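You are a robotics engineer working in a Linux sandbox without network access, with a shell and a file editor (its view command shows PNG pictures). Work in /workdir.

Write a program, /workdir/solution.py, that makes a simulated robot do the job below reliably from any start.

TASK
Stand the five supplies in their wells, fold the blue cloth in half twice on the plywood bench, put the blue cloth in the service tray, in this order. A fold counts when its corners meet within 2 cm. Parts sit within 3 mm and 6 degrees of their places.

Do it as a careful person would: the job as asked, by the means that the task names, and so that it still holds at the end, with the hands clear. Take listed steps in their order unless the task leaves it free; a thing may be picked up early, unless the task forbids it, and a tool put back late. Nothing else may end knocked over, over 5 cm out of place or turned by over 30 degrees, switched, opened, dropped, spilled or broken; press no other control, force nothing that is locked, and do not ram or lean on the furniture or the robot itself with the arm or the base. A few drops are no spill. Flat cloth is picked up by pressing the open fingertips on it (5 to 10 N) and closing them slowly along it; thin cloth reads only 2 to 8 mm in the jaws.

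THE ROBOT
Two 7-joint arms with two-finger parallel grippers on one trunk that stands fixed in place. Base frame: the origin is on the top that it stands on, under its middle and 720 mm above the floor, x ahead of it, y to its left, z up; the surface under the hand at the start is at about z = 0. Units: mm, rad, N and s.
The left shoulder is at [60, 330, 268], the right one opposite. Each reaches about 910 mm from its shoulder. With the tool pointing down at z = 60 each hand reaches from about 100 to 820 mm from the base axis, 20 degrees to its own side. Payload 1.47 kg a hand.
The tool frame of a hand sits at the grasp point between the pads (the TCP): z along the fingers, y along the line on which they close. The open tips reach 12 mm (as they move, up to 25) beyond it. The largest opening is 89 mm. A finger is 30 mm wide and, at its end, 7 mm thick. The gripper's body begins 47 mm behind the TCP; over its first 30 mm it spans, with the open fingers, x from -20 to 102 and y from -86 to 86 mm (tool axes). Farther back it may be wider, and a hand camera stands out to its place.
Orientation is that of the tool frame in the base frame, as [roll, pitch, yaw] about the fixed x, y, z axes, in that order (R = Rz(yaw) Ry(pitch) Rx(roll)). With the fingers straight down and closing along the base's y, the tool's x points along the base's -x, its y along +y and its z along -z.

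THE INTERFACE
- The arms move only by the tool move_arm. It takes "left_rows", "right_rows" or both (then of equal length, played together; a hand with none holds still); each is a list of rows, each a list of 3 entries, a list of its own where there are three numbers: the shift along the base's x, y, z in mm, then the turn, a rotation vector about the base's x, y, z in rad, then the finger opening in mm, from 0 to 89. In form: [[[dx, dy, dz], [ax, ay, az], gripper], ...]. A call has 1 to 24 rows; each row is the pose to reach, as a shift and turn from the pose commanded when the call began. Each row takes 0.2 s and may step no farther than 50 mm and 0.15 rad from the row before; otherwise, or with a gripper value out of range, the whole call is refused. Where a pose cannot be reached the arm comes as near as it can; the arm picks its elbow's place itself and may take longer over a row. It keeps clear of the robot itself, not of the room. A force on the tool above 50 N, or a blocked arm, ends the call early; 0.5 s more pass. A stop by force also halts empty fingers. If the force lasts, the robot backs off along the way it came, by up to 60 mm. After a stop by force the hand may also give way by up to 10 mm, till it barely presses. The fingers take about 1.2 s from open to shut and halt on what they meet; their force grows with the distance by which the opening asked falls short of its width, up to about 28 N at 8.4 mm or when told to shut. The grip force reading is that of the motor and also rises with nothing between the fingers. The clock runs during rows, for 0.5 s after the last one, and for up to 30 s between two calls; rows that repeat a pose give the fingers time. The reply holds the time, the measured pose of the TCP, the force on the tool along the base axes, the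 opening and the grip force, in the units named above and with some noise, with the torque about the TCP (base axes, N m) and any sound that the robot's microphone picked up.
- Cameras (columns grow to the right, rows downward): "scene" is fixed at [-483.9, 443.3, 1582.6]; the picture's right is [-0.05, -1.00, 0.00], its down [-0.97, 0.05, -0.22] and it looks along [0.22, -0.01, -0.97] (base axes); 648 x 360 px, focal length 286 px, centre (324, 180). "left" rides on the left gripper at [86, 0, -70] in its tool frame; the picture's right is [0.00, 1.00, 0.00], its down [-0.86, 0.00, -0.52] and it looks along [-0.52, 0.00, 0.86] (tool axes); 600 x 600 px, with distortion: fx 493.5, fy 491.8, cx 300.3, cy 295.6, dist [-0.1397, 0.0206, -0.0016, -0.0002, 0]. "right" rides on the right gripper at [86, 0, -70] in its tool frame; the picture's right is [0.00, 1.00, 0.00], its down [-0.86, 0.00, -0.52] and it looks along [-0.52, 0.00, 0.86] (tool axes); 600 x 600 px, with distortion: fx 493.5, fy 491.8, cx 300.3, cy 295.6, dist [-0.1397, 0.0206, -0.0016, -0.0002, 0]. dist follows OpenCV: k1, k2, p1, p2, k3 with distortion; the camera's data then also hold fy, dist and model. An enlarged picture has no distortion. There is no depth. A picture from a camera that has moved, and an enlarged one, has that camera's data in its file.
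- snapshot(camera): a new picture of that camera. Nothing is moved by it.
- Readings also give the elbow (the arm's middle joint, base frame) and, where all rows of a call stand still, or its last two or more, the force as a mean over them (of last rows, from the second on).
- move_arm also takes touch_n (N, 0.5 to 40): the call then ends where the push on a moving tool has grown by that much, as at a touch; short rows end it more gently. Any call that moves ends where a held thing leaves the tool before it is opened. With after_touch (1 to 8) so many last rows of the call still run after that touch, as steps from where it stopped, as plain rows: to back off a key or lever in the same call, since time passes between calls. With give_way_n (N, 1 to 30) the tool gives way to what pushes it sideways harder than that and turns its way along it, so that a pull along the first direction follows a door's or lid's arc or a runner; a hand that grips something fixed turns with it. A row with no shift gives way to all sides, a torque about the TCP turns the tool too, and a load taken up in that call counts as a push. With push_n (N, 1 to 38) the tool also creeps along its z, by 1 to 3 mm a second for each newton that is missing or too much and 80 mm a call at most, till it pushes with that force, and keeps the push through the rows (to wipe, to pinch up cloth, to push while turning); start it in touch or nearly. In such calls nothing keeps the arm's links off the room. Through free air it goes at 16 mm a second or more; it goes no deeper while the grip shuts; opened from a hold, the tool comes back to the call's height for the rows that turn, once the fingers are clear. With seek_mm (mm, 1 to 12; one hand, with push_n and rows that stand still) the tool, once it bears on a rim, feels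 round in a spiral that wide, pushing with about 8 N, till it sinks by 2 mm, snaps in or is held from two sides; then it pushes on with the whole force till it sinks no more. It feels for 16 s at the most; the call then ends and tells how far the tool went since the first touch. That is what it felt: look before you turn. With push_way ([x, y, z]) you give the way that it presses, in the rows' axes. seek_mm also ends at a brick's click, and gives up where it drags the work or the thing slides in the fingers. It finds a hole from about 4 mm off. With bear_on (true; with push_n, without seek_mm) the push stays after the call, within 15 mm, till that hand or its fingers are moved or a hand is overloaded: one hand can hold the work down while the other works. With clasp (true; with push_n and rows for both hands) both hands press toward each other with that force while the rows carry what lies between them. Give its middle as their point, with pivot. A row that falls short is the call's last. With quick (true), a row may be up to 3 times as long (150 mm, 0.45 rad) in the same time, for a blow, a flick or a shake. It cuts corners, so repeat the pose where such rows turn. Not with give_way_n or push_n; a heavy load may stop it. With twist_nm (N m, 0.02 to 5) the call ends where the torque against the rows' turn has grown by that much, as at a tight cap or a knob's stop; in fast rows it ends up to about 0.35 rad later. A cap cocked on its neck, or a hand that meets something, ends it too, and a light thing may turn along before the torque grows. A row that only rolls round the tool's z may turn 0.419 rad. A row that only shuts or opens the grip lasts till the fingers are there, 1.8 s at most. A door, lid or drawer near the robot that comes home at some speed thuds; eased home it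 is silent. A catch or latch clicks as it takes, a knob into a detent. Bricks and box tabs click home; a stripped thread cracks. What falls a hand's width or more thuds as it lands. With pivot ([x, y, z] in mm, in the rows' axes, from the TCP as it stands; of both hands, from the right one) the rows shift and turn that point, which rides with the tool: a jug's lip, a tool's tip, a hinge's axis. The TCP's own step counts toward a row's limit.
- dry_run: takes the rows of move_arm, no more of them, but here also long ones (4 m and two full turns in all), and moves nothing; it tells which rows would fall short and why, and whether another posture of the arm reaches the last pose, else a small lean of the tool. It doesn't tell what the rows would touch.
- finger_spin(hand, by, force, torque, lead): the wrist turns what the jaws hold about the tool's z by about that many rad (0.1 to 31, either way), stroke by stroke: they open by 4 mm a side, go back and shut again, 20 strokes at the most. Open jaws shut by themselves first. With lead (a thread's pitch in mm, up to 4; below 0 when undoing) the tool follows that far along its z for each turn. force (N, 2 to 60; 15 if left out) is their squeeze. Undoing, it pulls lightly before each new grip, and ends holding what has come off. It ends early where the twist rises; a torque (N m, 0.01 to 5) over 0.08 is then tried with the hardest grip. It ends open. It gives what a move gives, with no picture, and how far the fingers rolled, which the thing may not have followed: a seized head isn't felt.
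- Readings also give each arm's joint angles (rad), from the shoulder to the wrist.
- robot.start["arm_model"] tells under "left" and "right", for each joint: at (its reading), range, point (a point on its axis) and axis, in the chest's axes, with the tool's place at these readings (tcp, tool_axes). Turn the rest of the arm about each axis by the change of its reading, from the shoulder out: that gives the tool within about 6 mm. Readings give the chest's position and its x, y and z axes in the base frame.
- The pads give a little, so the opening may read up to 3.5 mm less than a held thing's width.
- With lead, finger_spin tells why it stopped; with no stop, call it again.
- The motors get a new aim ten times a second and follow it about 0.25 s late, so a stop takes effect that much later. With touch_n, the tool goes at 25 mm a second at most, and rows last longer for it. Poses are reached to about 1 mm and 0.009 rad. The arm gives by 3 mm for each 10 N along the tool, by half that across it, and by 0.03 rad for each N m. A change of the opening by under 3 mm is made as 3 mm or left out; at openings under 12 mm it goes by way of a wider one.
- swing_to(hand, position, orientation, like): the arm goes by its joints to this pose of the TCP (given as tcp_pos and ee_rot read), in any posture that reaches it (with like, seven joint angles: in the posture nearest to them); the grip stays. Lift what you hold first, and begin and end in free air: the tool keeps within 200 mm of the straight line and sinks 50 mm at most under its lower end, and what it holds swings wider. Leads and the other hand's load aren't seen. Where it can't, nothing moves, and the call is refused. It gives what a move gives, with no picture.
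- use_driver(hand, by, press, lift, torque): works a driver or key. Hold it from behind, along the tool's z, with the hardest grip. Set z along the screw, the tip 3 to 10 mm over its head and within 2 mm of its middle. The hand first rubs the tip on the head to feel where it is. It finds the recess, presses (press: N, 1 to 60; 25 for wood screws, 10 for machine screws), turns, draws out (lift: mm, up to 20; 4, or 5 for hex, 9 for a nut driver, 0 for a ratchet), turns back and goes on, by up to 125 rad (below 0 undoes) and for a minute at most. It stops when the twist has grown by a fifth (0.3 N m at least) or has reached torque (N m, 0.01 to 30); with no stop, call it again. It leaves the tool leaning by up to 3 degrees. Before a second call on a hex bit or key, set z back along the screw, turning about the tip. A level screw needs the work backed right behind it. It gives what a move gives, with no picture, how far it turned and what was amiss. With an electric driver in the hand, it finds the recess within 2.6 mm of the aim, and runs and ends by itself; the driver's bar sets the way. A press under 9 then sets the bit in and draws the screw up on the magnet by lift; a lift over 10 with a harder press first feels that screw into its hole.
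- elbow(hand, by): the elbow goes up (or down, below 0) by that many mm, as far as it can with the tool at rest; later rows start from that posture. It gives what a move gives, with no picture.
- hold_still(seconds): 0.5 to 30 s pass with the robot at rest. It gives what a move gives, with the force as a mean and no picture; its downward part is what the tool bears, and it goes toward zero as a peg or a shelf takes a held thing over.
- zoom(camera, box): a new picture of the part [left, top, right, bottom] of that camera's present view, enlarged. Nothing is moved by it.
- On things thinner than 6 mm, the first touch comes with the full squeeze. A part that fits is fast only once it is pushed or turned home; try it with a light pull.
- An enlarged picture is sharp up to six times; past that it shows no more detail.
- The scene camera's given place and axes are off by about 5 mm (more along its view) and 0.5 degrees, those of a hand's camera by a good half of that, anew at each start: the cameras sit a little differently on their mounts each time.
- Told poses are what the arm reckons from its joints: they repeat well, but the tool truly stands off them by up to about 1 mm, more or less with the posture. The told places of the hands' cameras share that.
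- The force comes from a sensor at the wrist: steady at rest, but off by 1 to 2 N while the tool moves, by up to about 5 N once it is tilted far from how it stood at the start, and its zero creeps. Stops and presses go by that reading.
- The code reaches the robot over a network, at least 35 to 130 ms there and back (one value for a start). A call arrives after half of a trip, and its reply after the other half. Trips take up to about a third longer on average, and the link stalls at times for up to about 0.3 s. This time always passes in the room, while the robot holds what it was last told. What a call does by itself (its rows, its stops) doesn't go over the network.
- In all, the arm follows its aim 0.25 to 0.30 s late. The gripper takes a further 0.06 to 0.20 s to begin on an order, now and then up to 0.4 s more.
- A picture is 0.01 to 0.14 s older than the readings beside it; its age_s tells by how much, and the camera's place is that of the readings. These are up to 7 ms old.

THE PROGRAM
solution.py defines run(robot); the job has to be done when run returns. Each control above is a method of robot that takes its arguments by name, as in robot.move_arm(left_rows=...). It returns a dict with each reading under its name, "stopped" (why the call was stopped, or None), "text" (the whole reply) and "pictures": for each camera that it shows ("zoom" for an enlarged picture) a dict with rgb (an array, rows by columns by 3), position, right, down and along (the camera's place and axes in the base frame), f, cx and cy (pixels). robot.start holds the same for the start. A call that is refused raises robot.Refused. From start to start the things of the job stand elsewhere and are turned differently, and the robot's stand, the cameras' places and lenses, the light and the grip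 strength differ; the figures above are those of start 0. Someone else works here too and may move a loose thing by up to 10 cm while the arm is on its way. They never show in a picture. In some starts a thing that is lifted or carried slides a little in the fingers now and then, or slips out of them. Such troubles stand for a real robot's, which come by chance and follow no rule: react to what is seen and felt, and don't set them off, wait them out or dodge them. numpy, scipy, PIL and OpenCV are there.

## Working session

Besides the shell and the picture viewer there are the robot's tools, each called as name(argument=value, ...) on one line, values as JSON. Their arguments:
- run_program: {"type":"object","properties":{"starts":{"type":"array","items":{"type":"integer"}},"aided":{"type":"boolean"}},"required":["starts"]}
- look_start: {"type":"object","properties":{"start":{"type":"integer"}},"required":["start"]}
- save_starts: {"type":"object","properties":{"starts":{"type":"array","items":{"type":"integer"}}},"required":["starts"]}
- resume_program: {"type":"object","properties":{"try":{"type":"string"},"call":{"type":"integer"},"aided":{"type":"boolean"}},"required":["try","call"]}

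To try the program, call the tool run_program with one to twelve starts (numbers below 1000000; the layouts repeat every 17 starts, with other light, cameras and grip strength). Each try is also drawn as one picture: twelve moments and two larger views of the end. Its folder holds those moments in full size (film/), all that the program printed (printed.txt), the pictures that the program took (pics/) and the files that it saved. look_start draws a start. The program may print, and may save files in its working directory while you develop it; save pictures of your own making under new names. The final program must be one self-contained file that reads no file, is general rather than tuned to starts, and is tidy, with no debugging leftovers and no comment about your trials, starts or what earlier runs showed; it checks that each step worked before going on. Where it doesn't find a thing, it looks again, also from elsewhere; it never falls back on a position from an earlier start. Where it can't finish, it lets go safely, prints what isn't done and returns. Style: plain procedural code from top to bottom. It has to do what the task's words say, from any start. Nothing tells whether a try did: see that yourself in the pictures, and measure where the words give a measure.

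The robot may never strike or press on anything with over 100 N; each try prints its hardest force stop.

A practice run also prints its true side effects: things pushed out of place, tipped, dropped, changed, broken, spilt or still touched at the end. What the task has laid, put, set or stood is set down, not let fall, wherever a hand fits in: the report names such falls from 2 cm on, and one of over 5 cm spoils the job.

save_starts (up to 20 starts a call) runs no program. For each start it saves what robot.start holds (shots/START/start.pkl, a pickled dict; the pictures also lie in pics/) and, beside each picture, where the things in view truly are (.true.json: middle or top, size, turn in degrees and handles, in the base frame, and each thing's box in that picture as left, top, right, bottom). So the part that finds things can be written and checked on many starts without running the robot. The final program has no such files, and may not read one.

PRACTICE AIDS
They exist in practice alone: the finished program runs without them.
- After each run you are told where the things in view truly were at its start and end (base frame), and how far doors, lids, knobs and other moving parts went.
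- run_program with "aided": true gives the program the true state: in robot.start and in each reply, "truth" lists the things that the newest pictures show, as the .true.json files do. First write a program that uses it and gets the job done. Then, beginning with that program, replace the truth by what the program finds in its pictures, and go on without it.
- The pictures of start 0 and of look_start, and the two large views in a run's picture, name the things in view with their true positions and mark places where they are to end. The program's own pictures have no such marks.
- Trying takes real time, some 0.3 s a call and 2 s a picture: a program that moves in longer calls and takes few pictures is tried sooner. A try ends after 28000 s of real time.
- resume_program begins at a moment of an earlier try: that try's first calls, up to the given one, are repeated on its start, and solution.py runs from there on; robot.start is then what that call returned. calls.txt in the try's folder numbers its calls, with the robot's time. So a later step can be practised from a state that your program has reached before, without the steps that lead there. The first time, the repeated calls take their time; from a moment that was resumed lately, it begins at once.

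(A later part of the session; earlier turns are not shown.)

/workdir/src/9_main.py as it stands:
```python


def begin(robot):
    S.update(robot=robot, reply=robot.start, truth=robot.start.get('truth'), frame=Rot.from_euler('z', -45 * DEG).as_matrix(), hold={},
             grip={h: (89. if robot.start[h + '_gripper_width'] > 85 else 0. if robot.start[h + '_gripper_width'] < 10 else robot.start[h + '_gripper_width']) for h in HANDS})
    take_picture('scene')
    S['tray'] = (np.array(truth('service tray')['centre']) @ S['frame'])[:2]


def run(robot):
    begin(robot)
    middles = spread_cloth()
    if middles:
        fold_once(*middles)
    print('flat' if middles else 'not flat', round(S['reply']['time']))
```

```bash
cd /workdir && sed -n '/^def run/,$p' runs/024_start15/solution.py; grep -n '^def ' runs/024_start15/solution.py | tail -12; echo ------; cat dev/old/exp_carry.py
```

```text
def run(robot):
    begin(robot); S['grasp']={'left':np.array([-15.6,-1.1,21]),'right':np.array([-0.9,-0.2,24.5])}
    span=size((held('left')-held('right'))[:2])+2; note('span',span)
    def pair(L,th,z,least=32): return {'left':hold('left',(*L,z),th+np.pi,least=least),'right':hold('right',(*(L+way(th)*span),z),th+np.pi,-way(th),6)}
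    E=np.array([560,300.]); n=way(D(90))
    go([pair(E-n*230,0,180)],step=35)
    go([pair(E-n*190,0,140),pair(E-n*70,0,58),pair(E,0,10)],step=35)
    both('down',[])
    let_go(HANDS,n)
    C=look('fold2',(640,220),350)
    note('spread',max(size(a-b) for a in C for b in C))
    fast({'right':[eye('right',np.array([640,400,130.]),[640,300,0],D(270),89)]}); snap('right')
    fast({'right':[eye('right',np.array([840,230,130.]),[720,230,0],D(180),89)]}); snap('right')
123:def tip_reach(w): return np.interp(w,[40,50,60,70,80,89],[24.5,22.6,21,18.5,15.5,12])
124:def lowest(p):
127:def hold(h,at,yaw,along=None,least=0,grip=None,far=628,grasp=None):
136:def pinch_pose(h,q,yaw,along,least,grip):
138:def pinch(ws,qs,n=7):
146:def held(h):
148:def let_go(hs,d,wide=30):
155:def both(tag,pics=HANDS):
159:def park(): fast({'left':[P('left',(200,380),330,D(180),(D(20),0),40)]})
160:def look(tag,c=(700,200),z=450):
162:def go(ps,**kw): return move({h:[p[h] for p in ps] for h in ps[0]},**kw)
164:def run(robot):
------

def run(robot):
    begin(robot); S['grasp']={}; n=way(D(90)); W0=48; crest=312
    qs={'right':np.array([634,crest+4-W0/2])}
    ws={'right':pinch_pose('right',qs['right'],D(180),(-1,0),0,W0)}
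    for w in ws.values(): w[3:5]-=n*D(3); w[:2]+=n*1.3
    fast({h:[shifted(w,dz=60)] for h,w in ws.items()})
    scoop(ws,qs,n); both('scooped',['right'])
    def one(L,z): return {'right':hold('right',(*L,z),np.pi)}
    L0=held('right')[:2]
    go([one(L0-n*d,z) for d,z in ((5,30),(40,100),(90,190))],step=30)
    fast({'left':[eye('left',np.array([450,330,200.]),[634,180,120],D(140),40)]})
    both('lifted')
    fast({'left':[P('left',(60,380),330,D(180),(0,0),40)]})
    E=np.array([320,262.])
    go([one(E-n*150,190)],step=45)
    both('hang',[])
    go([one(E-n*150,150),one(E-n*125,110),one(E-n*50,45),one(E,15)],step=35)
    both('down',['right'])
    let_go(['right'],n,44)
    fast({'right':[eye('right',np.array([320,204,350.]),[320,204,0],D(180),89)]}); snap('right'); C=true_corners('tray')
    note('spread',max(size(a-b) for a in C for b in C))
```

```bash
cd /workdir && sed -n '123,163p' runs/024_start15/solution.py; echo ----; sed -n '/^def run/,$p' runs/023_start15/solution.py; echo; grep -n -A10 '^def scoop' -r dev/old/ runs/026_start15/solution.py | head -16 | cut -c1-220; ls runs/027_start*/ | head -40
```

```text
def tip_reach(w): return np.interp(w,[40,50,60,70,80,89],[24.5,22.6,21,18.5,15.5,12])
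def lowest(p):
    "height of the lowest fingertip corner"
    R=matrix(p); return p[2]+R[2,2]*tip_reach(p[6])-10*abs(R[2,0])-(p[6]/2+5)*abs(R[2,1])
def hold(h,at,yaw,along=None,least=0,grip=None,far=628,grasp=None):
    "pose that has the tool's point grasp at the given place, with the least lean that reaches"
    grasp=S['grasp'][h] if grasp is None else grasp
    along=unit(np.asarray(at)[:2]-shoulder(h)) if along is None else unit(along)
    for a in D(np.arange(least,88,2.)):
        p=P(h,at,at[2],yaw,along*a,grip); p[:3]-=matrix(p)@grasp
        p[2]+=max(0,2-lowest(p))
        if wrist_dist(h,p)<far: break
    return p
def pinch_pose(h,q,yaw,along,least,grip):
    p=tip_pose(h,q,0,yaw,along,least,grip,630); p[2]-=lowest(p); return p
def pinch(ws,qs,n=7):
    move({h:[shifted(w,dz=8)] for h,w in ws.items()},step=20)
    m=int(max(w[6] for w in ws.values())//6)
    now={h:pose(h) for h in ws}
    move({h:[shifted(w,(0.05*k,0),0,g) for k,g in enumerate([w[6]]*3+list(np.linspace(w[6],6,m)[1:])+[0,0])] for h,w in now.items()},push_n=n)
    for h in ws:
        p=pose(h); S['grasp'][h]=matrix(p).T@(np.array([*qs[h],lowest(p)])-p[:3])
    note('pinched',{h:(S['r'][h+'_gripper_width'],S['grasp'][h]) for h in ws})
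def held(h):
    p=pose(h); return p[:3]+matrix(p)@S['grasp'][h]
def let_go(hs,d,wide=30):
    rows={}
    for h in hs:
        w=pose(h); rows[h]=[]
        for g,by,dz in ((14,7,0),(22,11,0),(wide,wide/2,3),(wide,wide/2+4,15),(wide,wide/2+10,40),(wide,wide/2+20,80)):
            p=shifted(w,d*by,dz,g); p[2]+=max(0,2-lowest(p)); rows[h].append(p)
    move(rows)
def both(tag,pics=HANDS):
    snap('scene'); C=true_corners(tag)
    for h in pics: snap(h)
    return C
def park(): fast({'left':[P('left',(200,380),330,D(180),(D(20),0),40)]})
def look(tag,c=(700,200),z=450):
    park(); fast({'right':[eye('right',np.array([*c,z]),[*c,0],D(180),89)]}); snap('right'); return true_corners(tag)
def go(ps,**kw): return move({h:[p[h] for p in ps] for h in ps[0]},**kw)

----
def run(robot):
    begin(robot); S['grasp']={}
    snap('scene'); C=true_corners('start')
    A=(C[0,:2]+C[3,:2])/2; B=C[2,:2]; e=unit(B-A); n2=across(e); M=(A+B)/2
    qs={'left':M-n2*(164-12),'right':M-n2*10}
    ws={'left':pinch_pose('left',qs['left'],heading(-n2),n2,30,44),'right':pinch_pose('right',qs['right'],heading(-n2),-n2,0,48)}
    swing('right',shifted(ws['right'],dz=150))
    fast({h:[shifted(w,dz=130)] for h,w in ws.items()})
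    fast({h:[shifted(w,dz=50)] for h,w in ws.items()})
    pinch(ws,qs,5); 
    S['robot'].zoom(camera='right',box=[220,280,380,440])
    p={h:pose(h) for h in HANDS}
    for z in (10,25,45,70,100,130,170):
        go([{h:shifted(p[h],n2*SG[h]*2,z) for h in HANDS}],step=15)
        S['robot'].zoom(camera='right',box=[200,240,400,440]); snap('scene'); true_corners(z)

dev/old/b_fold1.py:43:def scoop(ws,qs,n,force=5):
dev/old/b_fold1.py-44-    "closes with the finger that stands against n kept still"
dev/old/b_fold1.py-45-    move({h:[shifted(w,dz=10)] for h,w in ws.items()},step=20)
dev/old/b_fold1.py-46-    now={h:pose(h) for h in ws}; w0=max(w[6] for w in ws.values())
dev/old/b_fold1.py-47-    gs=[w0]*3+list(np.linspace(w0,6,int(w0//4))[1:])+[0,0]
dev/old/b_fold1.py-48-    move({h:[shifted(w,-n*(w0-max(g,6))/2+0.02*k,0,g) for k,g in enumerate(gs)] for h,w in now.items()},push_n=force)
dev/old/b_fold1.py-49-    for h in ws:
dev/old/b_fold1.py-50-        p=pose(h); S['grasp'][h]=matrix(p).T@(np.array([*(qs[h]-n*(w0-6)/2),lowest(p)])-p[:3])
dev/old/b_fold1.py-51-    note('scooped',{h:(S['r'][h+'_gripper_width'],S['grasp'][h]) for h in ws})
--
runs/026_start15/solution.py:163:def scoop(ws,qs,n,force=5):
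runs/026_start15/solution.py-164-    "closes with the finger that stands against n kept still"
runs/026_start15/solution.py-165-    move({h:[shifted(w,dz=10)] for h,w in ws.items()},step=20)
runs/026_start15/solution.py-166-    now={h:pose(h) for h in ws}; w0=max(w[6] for w in ws.values())
runs/026_start15/solution.py-167-    gs=[w0]*3+list(np.linspace(w0,6,int(w0//4))[1:])+[0,0]
runs/026_start15/solution.py-168-    move({h:[shifted(w,-n*(w0-max(g,6))/2+0.02*k,0,g) for k,g in enumerate(gs)] for h,w in now.items()},push_n=force)
runs/027_start0/:
K01_heap.pkl
K01_heap.png
K02_long.pkl
K02_long.png
K03_wide.pkl
K03_wide.png
K04_wide.pkl
K04_wide.png
K05_wide.pkl
K05_wide.png
K06_wide.pkl
K06_wide.png
K07_spread.pkl
K07_spread.png
K08_long.pkl
K08_long.png
K09_spread.pkl
K09_spread.png
K10_long.pkl
K10_long.png
K11_spread.pkl
K11_spread.png
calls.txt
film
film.png
log.txt
pics
printed.txt
solution.py

runs/027_start1/:
K01_heap.pkl
K01_heap.png
K02_long.pkl
K02_long.png
K03_long.pkl
K03_long.png
K04_long.pkl
K04_long.png
```

```bash
cd /workdir && ls -d runs/027*; cat dev/seq.py; for d in runs/027*; do echo $d $(ls $d/K*.png | sed 's/.*K.._//; s/.png//' | tr '\n' ' ') $(cat $d/printed.txt | head -2); done; python3 dev/seq.py 027 7 0 1 2 3
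```

```text
runs/027_start0
runs/027_start1
runs/027_start12
runs/027_start15
runs/027_start2
runs/027_start3
runs/027_start4
runs/027_start5
runs/027_start6
runs/027_start7
runs/027_start8
runs/027_start9
import sys,glob,cv2,numpy as np
# seq.py run starts... : rows of top views
run=sys.argv[1]; n=int(sys.argv[2]); rows=[]
sz=int(1560/n)
for s in sys.argv[3:]:
    s,_,k0=s.partition(':'); k0=int(k0 or 0)
    fs=sorted(glob.glob(f'/workdir/runs/{run}_start{s}/K*.png'))[k0:k0+n]; ims=[]
    for f in fs:
        im=cv2.imread(f); H,W=im.shape[:2]
        im=im[60:760,max(0,W-640):W-60]; im=cv2.resize(im,(sz,int(sz*700/580)),interpolation=cv2.INTER_AREA)
        cv2.putText(im,s+' '+f.split('/')[-1][1:-4],(2,12),0,0.4,(0,255,255),1); ims.append(im)
    ims+=[np.zeros((int(sz*700/580),sz,3),np.uint8)]*(n-len(ims)); rows.append(np.hstack(ims))
cv2.imwrite('/tmp/m.png',np.vstack(rows))
runs/027_start0 heap long wide wide wide wide spread long spread long spread not flat 308
runs/027_start1 heap long long long wide wide Traceback (most recent call last): File "<frozen runpy>", line 203, in _run_module_as_main
runs/027_start12 heap long wide wide spread strip flat 159
runs/027_start15 heap long long wide wide wide wide spread long wide wide wide wide spread long long long long wide wide wide wide spread not flat 571
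runs/027_start2 heap long long long wide wide wide spread strip flat 254
runs/027_start3 heap long wide wide wide wide spread long wide wide wide Traceback (most recent call last): File "<frozen runpy>", line 203, in _run_module_as_main
runs/027_start4 heap long wide wide wide Traceback (most recent call last): File "<frozen runpy>", line 203, in _run_module_as_main
runs/027_start5 heap long long long wide wide wide wide spread long wide wide wide wide spread long long spread not flat 483
runs/027_start6 heap long wide wide wide wide spread long wide wide wide wide spread long wide wide wide wide spread not flat 529
runs/027_start7 heap long wide wide wide wide spread long long long spread long wide wide wide wide spread not flat 478
runs/027_start8 heap long wide wide wide wide spread long long long long spread long long long long spread not flat 354
runs/027_start9 heap long spread long long long wide wide wide wide spread long long wide wide wide Traceback (most recent call last): File "<frozen runpy>", line 203, in _run_module_as_main
```

View /tmp/m.png

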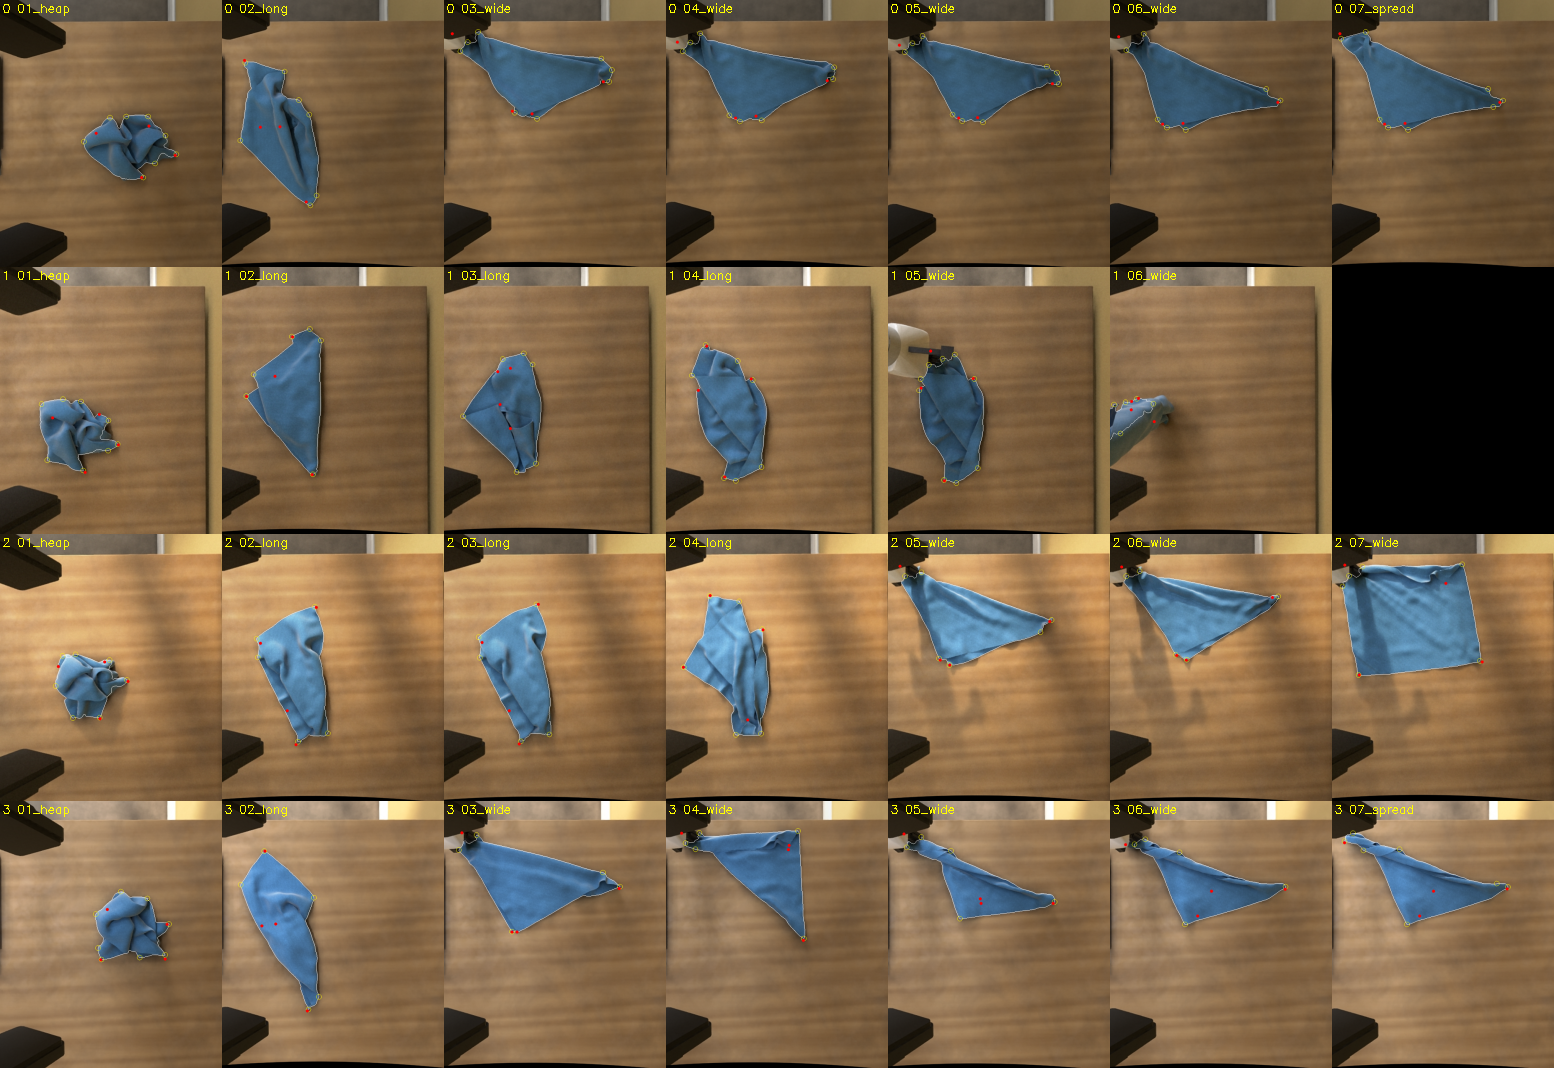

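```bash
cd /workdir && ls && wc -l src/* && cat build.sh && cat src/0_debug.py src/1_motion.py
```

```text
build.sh
dev
pics
runs
shots
solution.py
src
start0
summ.py
   39 src/0_debug.py
  269 src/1_motion.py
  124 src/2_tray.py
  173 src/3_see_supplies.py
  297 src/4_supplies.py
  249 src/5_cloth.py
   15 src/9_main.py
 1166 total
#!/bin/bash
cd /workdir; cat src/0_debug.py src/[1-8]_*.py ${1:-src/9_main.py} > solution.py; python3 -c "import solution"; rm -f log.txt
import pickle
import numpy as np
LOG = open('log.txt', 'a', buffering=1)
np.set_printoptions(precision=1, suppress=True, linewidth=200)
def note(*a): print(*a, file=LOG)
def log(r, hs, tag=''):
    for h in hs:
        p = pose(h)
        note(f"{r['time']:6.1f} {tag} {h[0]} {p[:3]} l{np.degrees(p[3:5]).round()} y{np.degrees(p[5]):.0f} F{S['frame'].T@r[h+'_wrist_force']} w{r[h+'_gripper_width']} q{np.round(r[h+'_joint angles'],1).tolist()}")
    std = ('time:', 'left_', 'right_', 'chest', 'left joints', 'right joints', 'stops so far')
    for l in r['text'].split('\n'):
        if not l.startswith(std): note('    >>', l)
def truth(name):
    for t in S.get('truth') or []:
        if t['name'] == name and 'centre' in t: return t
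def true_corners(tag=''):
    t = truth('blue cloth')
    if not t: return None
    C = np.array(t['own_corners']) @ S['frame']
    d = [round(size(C[i] - C[j])) for i, j in ((0, 1), (1, 2), (2, 3), (3, 0), (0, 2), (1, 3))]
    note('   CLOTH', tag, round(S['reply']['time']), C.round().astype(int).tolist(), d, t['lies_open'], t['top_z']); return C
def keep(tag, **what):
    S['n'] = S.get('n', 0) + 1
    file = f"K{S['n']:02d}_{tag}"
    pickle.dump(dict(what, truth=S.get('truth'), frame=S['frame'], tray=S.get('tray')), open(file + '.pkl', 'wb'))
    return file
def keep_cloth(tag, picture, top, low, outline, marks=()):
    C = true_corners(tag)
    name = keep(tag, picture=picture)
    im = np.ascontiguousarray(top[..., ::-1].astype(np.uint8))
    at = lambda p: tuple(int(x) for x in np.asarray(p)[:2] - low)
    if outline is not None: cv2.drawContours(im, [(outline - low).astype(np.int32)[:, None]], -1, (255, 255, 255), 1)
    for p in marks: cv2.circle(im, at(p), 7, (0, 255, 255), 1)
    for p in C if C is not None else []: cv2.circle(im, at(p), 4, (0, 0, 255), -1)
    cv2.imwrite(name + '.png', im[::-1])

def true_place(name):
    t = truth(name)
    return t and (np.array(t['centre']) @ S['frame'], t['tilt'])
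import cv2
import numpy as np
from scipy.optimize import least_squares
from scipy.spatial.transform import Rotation as Rot

HANDS = ('left', 'right')
DEG = np.pi / 180
DOWN = np.diag([-1., 1., -1.])
SHOULDER_Z = 268
MAST_RADIUS = 55
CAMERA_AT = np.array([86., 0., -70.])
CAMERA_TILT = 31.15 * DEG
U, V, UP = np.array([1., 0.]), np.array([0., 1.]), np.array([0., 0., 1.])

# What is known while the program runs: the robot, its last reply, the bench frame and so on.
S = {}


# ---------------------------------------------------------------- geometry
# All places are in the bench frame: u along the bench, v across it, z up.
# A pose is [u, v, z, lean toward u, lean toward v, yaw, finger opening].

def size(v):
    return float(np.linalg.norm(v))


def unit(v):
    return np.asarray(v, float) / max(size(v), 1e-9)


def heading(v):
    return np.arctan2(v[1], v[0])


def way(angle):
    return np.array([np.cos(angle), np.sin(angle)])


def across(v):
    return np.array([-v[1], v[0]])


def turning(a, b):
    """The shortest rotation from one direction to another."""
    normal = np.cross(a, b)
    return Rot.from_rotvec(unit(normal) * np.arctan2(size(normal), np.dot(a, b))).as_matrix()


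def shoulder(hand):
    return (S['frame'].T @ [60, 330 if hand == 'left' else -330, 0])[:2]


def axes(p):
    return Rot.from_rotvec([p[4], -p[3], 0]).as_matrix() @ Rot.from_euler('z', p[5]).as_matrix() @ DOWN


def lean_and_yaw(R):
    lean = unit(R[:2, 2]) * np.arccos(np.clip(-R[2, 2], -1, 1))
    turn = Rot.from_rotvec([lean[1], -lean[0], 0]).as_matrix().T @ R @ DOWN
    return lean, np.arctan2(turn[1, 0], turn[0, 0])


def make_pose(hand, at, yaw, lean=(0, 0), grip=None):
    """A pose whose yaw is unwound into the range of the wrist."""
    outward = heading(np.asarray(at)[:2] - shoulder(hand))
    return np.array([*at, *lean, outward + (yaw - outward) % (2 * np.pi), S['grip'][hand] if grip is None else grip])


def pose_with(hand, at, R, grip=None):
    lean, yaw = lean_and_yaw(R)
    return make_pose(hand, at, yaw, lean, grip)


def pose(hand):
    """The present pose of a hand."""
    reply, frame = S['reply'], S['frame']
    at = frame.T @ reply[hand + '_tcp_pos']
    lean, yaw = lean_and_yaw(frame.T @ Rot.from_euler('xyz', reply[hand + '_ee_rot']).as_matrix())
    q = reply[hand + '_joint angles']
    wound = heading(at[:2] - shoulder(hand)) + np.pi + (q[6] + q[4] * np.cos(q[5])) * (1 if hand == 'left' else -1)
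    return np.array([*at, *lean, wound + (yaw - wound + np.pi) % (2 * np.pi) - np.pi, S['grip'][hand]])


def backed_off(p, distance):
    return np.array([*(p[:3] - axes(p)[:, 2] * distance), *p[3:]])


def shifted(p, by=(0, 0), up=0, grip=None):
    return np.array([p[0] + by[0], p[1] + by[1], p[2] + up, *p[3:6], p[6] if grip is None else grip])


def raised(p, z):
    return shifted(p, up=max(0, z - p[2]))


def tip_length(opening):
    return np.interp(opening, [40, 50, 60, 70, 80, 89], [24.5, 22.6, 21, 18.5, 15.5, 12])


def tip_height(p):
    """The height of the lowest corner of the fingertips."""
    R = axes(p)
    return p[2] + R[2, 2] * tip_length(p[6]) - 15 * abs(R[2, 0]) - (p[6] / 2 + 5) * abs(R[2, 1])


def stretch_of(hand, p):
    """The distance from shoulder to wrist that a pose needs."""
    z = axes(p)[:, 2]
    d = p[:3] - 247 * z - [*shoulder(hand), SHOULDER_Z]
    return size(d - 76 * unit(d - z * (d @ z)))


def leaning(hand, at, point, yaw, toward=None, least=0, grip=None):
    """The pose that puts a point of the tool at a place, leaning no more than its reach needs."""
    toward = unit(np.asarray(at)[:2] - shoulder(hand) if toward is None else toward)
    for angle in np.arange(least, 88, 2) * DEG:
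        p = make_pose(hand, at, yaw, toward * angle, grip)
        p[:3] -= axes(p) @ point
        p[2] += max(0, 2 - tip_height(p))
        if stretch_of(hand, p) < 624 - 14 * angle:
            break
    return p


def camera_pose(hand, at, target, yaw, grip=89):
    """The pose that has the hand's camera at a place, looking at a target."""
    along = unit(np.subtract(target, at))
    down = np.array([*way(yaw), 0])
    down = unit(down - along * (down @ along))
    c, s = np.cos(CAMERA_TILT), np.sin(CAMERA_TILT)
    R = np.array([np.cross(down, along), down, along]).T @ [[0, 1, 0], [-c, 0, -s], [-s, 0, c]]
    return pose_with(hand, at - R @ CAMERA_AT, R, grip)


# ---------------------------------------------------------------- motion

def opening(hand):
    return S['reply'][hand + '_gripper_width']


def rows_to(hand, poses):
    now, frame = pose(hand), S['frame']
    return [[(frame @ (p[:3] - now[:3])).tolist(),
             (frame @ Rot.from_matrix(axes(p) @ axes(now).T).as_rotvec()).tolist(),
             float(np.clip(p[6], 0, 89))] for p in poses]


def move(paths, step=45., turn=0.135, **options):
    """Moves the hands together through their lists of poses; False if a call ended early."""
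    stops = {hand: [pose(hand), *path] for hand, path in paths.items()}
    rows = {hand: [] for hand in paths}
    for i in range(min(map(len, paths.values()))):
        legs = {hand: stops[hand][i + 1] - stops[hand][i] for hand in paths}
        n = int(np.ceil(max(max(1, size(d[:3]) / step, (size(d[3:5]) + abs(d[5])) / turn) for d in legs.values())))
        for hand, d in legs.items():
            rows[hand] += [stops[hand][i] + d * k / n for k in range(1, n + 1)]
    while any(rows.values()):
        batch = {hand: rows_to(hand, rows[hand][:24]) for hand in paths}
        n = min([len(r) for r in batch.values()] + [i for r in batch.values() for i, x in enumerate(r) if size(x[1]) > 2.4])
        reply = S['reply'] = S['robot'].move_arm(**{hand + '_rows': r[:n] for hand, r in batch.items()}, **options)
        for hand in paths:
            S['grip'][hand] = rows[hand][n - 1][6]
            del rows[hand][:n]
        log(reply, paths)  #DBG
        if reply['stopped'] or 'short by' in reply['text']:
            return False
    return True


def move_fast(paths):
    return move(paths, step=120, turn=0.38, quick=True)


def rehearse(hand, poses):
    """What the robot says of a way through poses, without moving."""
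    text = S['robot'].dry_run(**{hand + '_rows': rows_to(hand, poses)})['text']
    note('   dry', poses[-1][:3], np.round(poses[-1][3:6] / DEG), text[:230].replace('\n', ' '))  #DBG
    return text


def reachable(hand, poses):
    return 'short by' not in rehearse(hand, poses)


def elbow_up_joints(hand, p):
    """Rough joint angles of the plain posture, elbow up, for a pose."""
    side = 1 if hand == 'right' else -1
    wrist = p[:3] - 247 * axes(p)[:, 2] - [*shoulder(hand), SHOULDER_Z]
    outward, out = heading(wrist), size(wrist[:2]) - 60
    far = np.clip(np.hypot(out, wrist[2]), 120, 640)
    rise = np.arctan2(wrist[2], out) + np.arccos(np.clip((298**2 + far**2 - 351**2) / (2 * 298 * far), -1, 1))
    q2 = np.pi / 2 - rise - 0.18
    q4 = np.pi + 0.39 - np.arccos(np.clip((298**2 + 351**2 - far**2) / (2 * 298 * 351), -1, 1))
    q6 = max(0.3, q4 - q2 - p[3:5] @ way(outward))
    q1 = outward + heading(S['frame'][:2, 0])
    return [float(q) for q in (side * q1, q2, 0, q4, 0, q6, side * (np.pi - p[5] + outward))]


def swing(hand, p):
    """Takes a hand through free air by its joints; False where there is no such way."""
    frame = S['frame']
    try:
        S['reply'] = S['robot'].swing_to(hand=hand, position=(frame @ p[:3]).tolist(), like=elbow_up_joints(hand, p),
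                                         orientation=Rot.from_matrix(frame @ axes(p)).as_euler('xyz').tolist())
        log(S['reply'], [hand], 'swing')  #DBG
    except S['robot'].Refused as e:
        note('swing refused', p, e)  #DBG
        return False
    return not S['reply']['stopped']


def travel(hand, p):
    """Takes an empty hand through free air to a pose."""
    if swing(hand, p):
        return abs(p[6] - S['grip'][hand]) < 3 or move({hand: [p]})
    return move({hand: [p]})


# ---------------------------------------------------------------- cameras

def corrected(picture, error):
    """The picture with its camera shifted and turned a little, in its own axes."""
    R = np.array([picture['right'], picture['down'], picture['along']]).T
    right, down, along = (R @ Rot.from_rotvec(error[3:]).as_matrix()).T
    return dict(picture, position=picture['position'] + R @ error[:3], right=right, down=down, along=along)


def in_frame(picture, frame):
    return dict(picture, **{key: frame.T @ picture[key] for key in ('position', 'right', 'down', 'along')})


def take_picture(hand):
    reply = S['robot'].snapshot(camera=hand)
    S['truth'] = reply.get('truth')  #DBG
    return corrected(in_frame(reply['pictures'][hand], S['frame']), S['camera error'].get(hand, np.zeros(6)))


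def project(picture, points):
    """The pixels at which points appear; NaN for those far outside the view."""
    d = np.asarray(points, float) - picture['position']
    depth = d @ picture['along']
    depth = np.where(depth > 1, depth, np.nan)
    x, y = d @ picture['right'] / depth, d @ picture['down'] / depth
    k1, k2, p1, p2, k3 = picture.get('dist', np.zeros(5))
    r2 = x * x + y * y
    scale = np.where(r2 < 1.3, 1 + r2 * (k1 + r2 * (k2 + r2 * k3)), np.nan)
    return np.stack([picture['cx'] + picture['f'] * (x * scale + 2 * p1 * x * y + p2 * (r2 + 2 * x * x)),
                     picture['cy'] + picture.get('fy', picture['f']) * (y * scale + p1 * (r2 + 2 * y * y) + 2 * p2 * x * y)], -1)


def sample(image, pixels):
    """An image's values at a two-dimensional array of pixels; zero outside it."""
    pixels = np.nan_to_num(pixels, nan=-9).astype(np.float32)
    return cv2.remap(image, pixels[..., 0], pixels[..., 1], cv2.INTER_LINEAR)


def colours_at(picture, points):
    return sample(picture['rgb'].astype(np.float32), project(picture, points))


def disc(diameter):
    return cv2.getStructuringElement(cv2.MORPH_ELLIPSE, (diameter, diameter))


def top_view(picture, low, high, z):
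    """The picture as a map of the plane at height z, one pixel a millimetre; rows run along v."""
    u, v = np.meshgrid(np.arange(low[0], high[0]), np.arange(low[1], high[1]))
    return colours_at(picture, np.dstack([u, v, np.full(u.shape, z)]))
```

```bash
cd /workdir && cat src/5_cloth.py src/9_main.py dev/exp_supplies.py
```

```text
# ---------------------------------------------------------------- seeing the cloth

SIDE = 330


def cloth_outline(top, low):
    """The outline of the largest blue patch in a top view, or None."""
    red, green, blue = cv2.split(cv2.GaussianBlur(top, (0, 0), 0.8))
    blueness = (blue - red) / (blue + red + 12)
    core = ((blueness > 0.18) & (green > 1.1 * red) & (blue > 25)).astype(np.uint8)
    core = cv2.morphologyEx(core, cv2.MORPH_OPEN, disc(3))
    if core.sum() < 1500:
        return None
    bench = cv2.dilate(core, disc(31)) > cv2.dilate(core, disc(15))
    limit = np.median(blueness[bench])
    near = cv2.dilate(core, disc(13)) | cv2.morphologyEx(core, cv2.MORPH_CLOSE, disc(35))
    mask = near & (blueness > (limit + np.median(blueness[core > 0])) / 2 - 0.08)
    mask = cv2.morphologyEx(mask, cv2.MORPH_OPEN, disc(3))
    contours = cv2.findContours(mask, cv2.RETR_EXTERNAL, cv2.CHAIN_APPROX_NONE)[0]
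    return max(contours, key=cv2.contourArea)[:, 0] + np.asarray(low, float)


def area_of(outline):
    return cv2.contourArea(outline.astype(np.float32))


def tips_of(outline, radius=30):
    """The outline's tips, sharpest first, each as (place, inward direction, share of a disc that is cloth)."""
    pixels = np.round(outline - outline.min(0) + radius + 1).astype(np.int32)
    mask = np.zeros(pixels.max(0)[::-1] + radius + 2, np.float32)
    cv2.drawContours(mask, [pixels[:, None]], -1, 1, -1)
    y, x = np.mgrid[-radius:radius + 1, -radius:radius + 1].astype(np.float32)
    ring = (x * x + y * y <= radius * radius).astype(np.float32)
    share, dx, dy = [cv2.filter2D(mask, -1, k)[pixels[:, 1], pixels[:, 0]] for k in (ring / ring.sum(), ring * x, ring * y)]
    tips = []
    for i in np.argsort(share):
        if share[i] < 0.45 and all(size(outline[i] - tip[0]) > 30 for tip in tips):
            tips.append((outline[i], unit([dx[i], dy[i]]), share[i]))
    return tips


def fit_edge(outline, a, b):
    """The outline's straight edge near a to b, as (point, direction, share of its length that is on the line)."""
    point, along, length = (a + b) / 2, unit(b - a), size(b - a)
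    for band in (14, 7, 4):
        s, off = (outline - point) @ along, (outline - point) @ across(along)
        chosen = (abs(s) < length / 2 - 6) & (abs(off) < band)
        if chosen.sum() < 20:
            return point, along, 0
        slope, offset = np.polyfit(s[chosen], off[chosen], 1)
        point, along = point + across(along) * offset, unit(along + across(along) * slope)
    return point, along, len(np.unique(np.floor(s[chosen] / 4))) * 4 / (length - 8)


def crossing(first, second):
    return first[0] + first[1] * np.linalg.solve(np.array([first[1], -second[1]]).T, second[0] - first[0])[0]


def side_middles(outline):
    """The middles of the left and right edges if the cloth lies spread out, else None."""
    tips = [tip[0] for tip in tips_of(outline) if tip[2] < 0.33]
    for a, b in [(a, b) for a in tips for b in tips]:
        if abs(size(b - a) - SIDE) > 16 or unit(b - a)[0] < 0.9 or area_of(outline) < 0.8 * SIDE**2:
            continue
        ahead = across(unit(b - a)) * 200
        back, left, right = fit_edge(outline, a, b), fit_edge(outline, a, a + ahead), fit_edge(outline, b, b + ahead)
        note('   edges', a, b, np.round([back[2], left[2], right[2]], 2).tolist())  #DBG
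        if min(back[2], left[2], right[2]) > 0.8:
            return crossing(back, left) + left[1] * SIDE / 2, crossing(back, right) + right[1] * SIDE / 2
    return None


def look_at_cloth(centre, height=590, tag='look'):
    travel('right', camera_pose('right', np.array([*centre, height]), [*centre, 0], np.pi))
    picture = take_picture('right')
    low = np.round([S['tray'][0] + 124, -400])
    top = top_view(picture, low, (1130, 480), 2.)
    outline = cloth_outline(top, low)
    keep_cloth(tag, picture, top, low, outline, [t[0] for t in tips_of(outline)] if outline is not None else [])  #DBG
    return outline


# ---------------------------------------------------------------- handling the cloth

def pinch_pose(hand, at, ridge, width, least=0):
    """Open fingertips on the bench at a place, set to raise a ridge along a direction."""
    toward = unit(ridge) * np.sign(ridge @ (at - shoulder(hand)))
    p = leaning(hand, (*at, 0), [0, 0, tip_length(width)], heading(-toward), toward, least, width)
    return shifted(p, toward * min(15, 60 * size(p[3:5])), -tip_height(p))


def pinch(poses, push=6, still=(0, 0)):
    """Presses on the cloth and closes along it; the finger on the side `still` stays where it is."""
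    move({hand: [shifted(p, up=45), shifted(p, up=9)] for hand, p in poses.items()}, step=25)
    rows = {}
    for hand in poses:
        p = pose(hand)
        widths = [p[6]] * 3 + list(np.linspace(p[6], 6, 9)[1:]) + [0, 0]
        rows[hand] = [shifted(p, np.multiply(still, (p[6] - max(w, 6)) / 2) + 0.03 * k, 0, w) for k, w in enumerate(widths)]
    move(rows, push_n=push)
    for hand in poses:
        R = axes(pose(hand))
        S['hold'][hand] = np.array([-np.clip(R[2, 0] * 40, -10, 10), 0, 22])
    note('   pinched', {h: opening(h) for h in poses})  #DBG


def holds_cloth(hand):
    return S['grip'][hand] == 0 and opening(hand) > 1.2


def held_at(hand):
    p = pose(hand)
    return p[:3] + axes(p) @ S['hold'][hand]


def carrying(hand, at, z, yaw, least=0, toward=None):
    return leaning(hand, (*at, z), S['hold'][hand], yaw, toward, least)


def move_pairs(pairs, step=38):
    return move({hand: [pair[hand] for pair in pairs] for hand in HANDS}, step=step)


def let_go(hands, outward, width=32):
    """Opens while drawing off, so that neither finger drags the cloth."""
    rows = {}
    for hand in hands:
        steps = [(14, 7, 0), (22, 11, 0)] + [(width, width / 2 + by, up) for by, up in ((0, 3), (4, 15), (10, 40), (20, 110))]
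        rows[hand] = [shifted(pose(hand), outward * by, up, w) for w, by, up in steps]
        rows[hand] = [shifted(p, up=max(0, 2 - tip_height(p))) for p in rows[hand]]
    move(rows)


def pinch_tip(hand, tip, depth=40):
    place, inward, _ = tip
    ridge = across(inward)
    if stretch_of(hand, pinch_pose(hand, place + inward * depth, ridge, 36)) > 615 or hand == 'left':
        ridge = unit(place - shoulder(hand))
    p = pinch_pose(hand, place + inward * depth, ridge, 36, 12 if hand == 'left' else 0)
    travel(hand, shifted(p, up=110))
    pinch({hand: p}, 8)
    move({hand: [shifted(pose(hand), up=20)]})
    return holds_cloth(hand)


def park_left():
    travel('left', make_pose('left', (200, 380, 330), np.pi, (20 * DEG, 0), 40))


def lay_out_long(tip, depth, anchor):
    """Lifts the cloth by a tip and lays it down lengthwise, so that a corner ends near the anchor."""
    if not pinch_tip('right', tip, depth):
        return let_go(['right'], np.zeros(2))
    along = unit([0.35, -0.94])
    start, here, yaw = anchor - along * 35, held_at('right')[:2], pose('right')[5]
    move({'right': [carrying('right', (here + start) / 2, 380, yaw), carrying('right', start, 490, np.pi)]})
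    move({'right': [carrying('right', start + along * s, z, np.pi) for s, z in ((160, 330), (320, 170), (480, 10))]}, step=40)
    let_go(['right'], along)


def lay_out_wide(anchor):
    """Lifts the cloth with both hands, pulls it taut and lays it down by dragging it toward the anchor."""
    start, yaw = held_at('left')[:2], pose('right')[5]
    line = held_at('right')[:2] - start
    span, top = size(line) - 20, np.array([anchor[0], 120])

    def pair(left, z, angle, span, right_yaw=np.pi):
        return {'left': carrying('left', left, z, np.pi, 20),
                'right': carrying('right', left + way(angle) * span, z, right_yaw)}
    move_pairs([pair(start + (top - start) * s, z, heading(line) * (1 - s), span, yaw + (np.pi - yaw) * s)
                for s, z in ((0, 100), (0.33, 230), (0.66, 330), (1, 380))], 45)
    if holds_cloth('left') and holds_cloth('right'):
        move({'right': [pair(top, 380, 0, 440)['right']]}, step=10, touch_n=3)
        span = size(held_at('right') - held_at('left')) - 8
    note('   span', round(size(line)), round(span), opening('left'), opening('right'))  #DBG
    angle = -np.interp(span, [300, 430], [0, 30]) * DEG
    move_pairs([pair(anchor - V * 345, 355, angle, span)])
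    move_pairs([pair(anchor - V * s, z, angle, span) for s, z in ((300, 290), (170, 155), (40, 30), (0, 8))])
    let_go(['right'], V)


def spread_cloth():
    """Spreads the cloth flat right of the tray; gives the middles of its side edges, or None."""
    anchor = np.array([max(S['tray'][0] + 190, 550), S['tray'][1] + 200])
    centre = np.array([anchor[0] + 150, 110])
    park_left()
    outline = look_at_cloth((760, 60), tag='heap')
    for attempt in range(3):
        for lay in range(4):
            tips = [tip for tip in tips_of(outline) if size(tip[0] - shoulder('right')) < 760]
            first = attempt == 0 and lay == 0
            tip = tips[0] if first else max(tips, key=lambda t: t[0][1] - 200 * t[2])
            lay_out_long(tip, 22 if first else 40, anchor)
            outline = look_at_cloth(centre, tag='long')
            corner = max(tips_of(outline), key=lambda t: t[0] @ [-0.35, 0.94] - 100 * t[2])
            length = max(np.linalg.norm(outline - corner[0], axis=1))
            note('   length', round(length), corner)  #DBG
            if length > 350 and size(corner[0] - anchor) < 140:
                break
        travel('right', make_pose('right', (780, 0, 330), np.pi, grip=36))
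        if pinch_tip('left', corner):
            for lay in range(4):
                hold = held_at('left')[:2]
                tips = [tip for tip in tips_of(outline) if tip[0][0] > S['tray'][0] + 135 and tip[0][1] < hold[1] - 100]
                ring = [tip for tip in tips if 265 < size(tip[0] - hold) < 335 and tip[2] < 0.36]
                tip = min(ring, key=lambda t: heading(t[0] - hold)) if ring else max(tips, key=lambda t: size(t[0] - hold))
                note('   pick', tip, bool(ring), round(size(tip[0] - hold)))  #DBG
                if pinch_tip('right', tip):
                    lay_out_wide(anchor)
                else:
                    let_go(['right'], np.zeros(2))
                outline = look_at_cloth(centre, tag='wide')
                if side_middles(outline) or not holds_cloth('left'):
                    break
        let_go(['left'], V)
        park_left()
        outline = look_at_cloth(centre, tag='spread')
        middles = side_middles(outline)
        if middles:
            return middles
    return None


def fold_once(left, right):
    """Lifts the spread cloth by its middle line, so that it hangs doubled, and lays it down as a strip."""
    along = unit(right - left)
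    bias = across(along) * 0
    poses = {'left': pinch_pose('left', left + along * 14 + bias, along, 36, 12),
             'right': pinch_pose('right', right - along * 18 + bias, along, 36)}
    for hand in HANDS:
        travel(hand, shifted(poses[hand], up=110))
    pinch(poses)
    start = held_at('left')[:2]
    span = size(held_at('right')[:2] - start)

    def pair(left, z, angle):
        return {'left': carrying('left', left, z, angle + np.pi, 15),
                'right': carrying('right', left + way(angle) * span, z, angle + np.pi)}
    angle = -65 * DEG
    end, back = np.array([max(S['tray'][0] + 157, 490), S['tray'][1] + 125]), across(way(angle))
    move_pairs([pair(start, z, heading(along)) for z in (60, 130, 200)], 30)
    move_pairs([pair(start + (end + back * 185 - start) * s, 200 - 20 * s, heading(along) * (1 - s) + angle * s)
                for s in (0.25, 0.5, 0.75, 1)])
    take_picture('scene'); true_corners('hang')  #DBG
    move_pairs([pair(end + back * s, z, angle) for s, z in ((160, 145), (70, 62), (0, 9))])
    let_go(HANDS, -back)
    park_left()
    return look_at_cloth(end + way(angle) * 150 + back * 80, 480, 'strip')


def begin(robot):
    S.update(robot=robot, reply=robot.start, truth=robot.start.get('truth'), frame=Rot.from_euler('z', -45 * DEG).as_matrix(), hold={},
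             grip={h: (89. if robot.start[h + '_gripper_width'] > 85 else 0. if robot.start[h + '_gripper_width'] < 10 else robot.start[h + '_gripper_width']) for h in HANDS})
    take_picture('scene')
    S['tray'] = (np.array(truth('service tray')['centre']) @ S['frame'])[:2]


def run(robot):
    begin(robot)
    middles = spread_cloth()
    if middles:
        fold_once(*middles)
    print('flat' if middles else 'not flat', round(S['reply']['time']))


def run(robot):
    S.update({'robot': robot, 'reply': robot.start, 'frame': np.eye(3), 'hold': {}, 'camera error': {}, 'grip': dict.fromkeys(HANDS, 89.)})
    overview = find_tray()
    travel('left', make_pose('left', (100, 330, 330), np.pi))
    calibrate('right', [(200, 260, 450, 250), (120, 100, 280, 350), (200, 200, 280, 180), (50, 110, 280, 110)])
    travel('right', make_pose('right', (720, -230, 330), np.pi))
    calibrate('left', [(0, 60, 250, 100), (0, 106, 240, 270), (0, 180, 200, 270)], [overview])
    print('left', stand_supplies(), round(S['reply']['time']), S['tries'].values())
```

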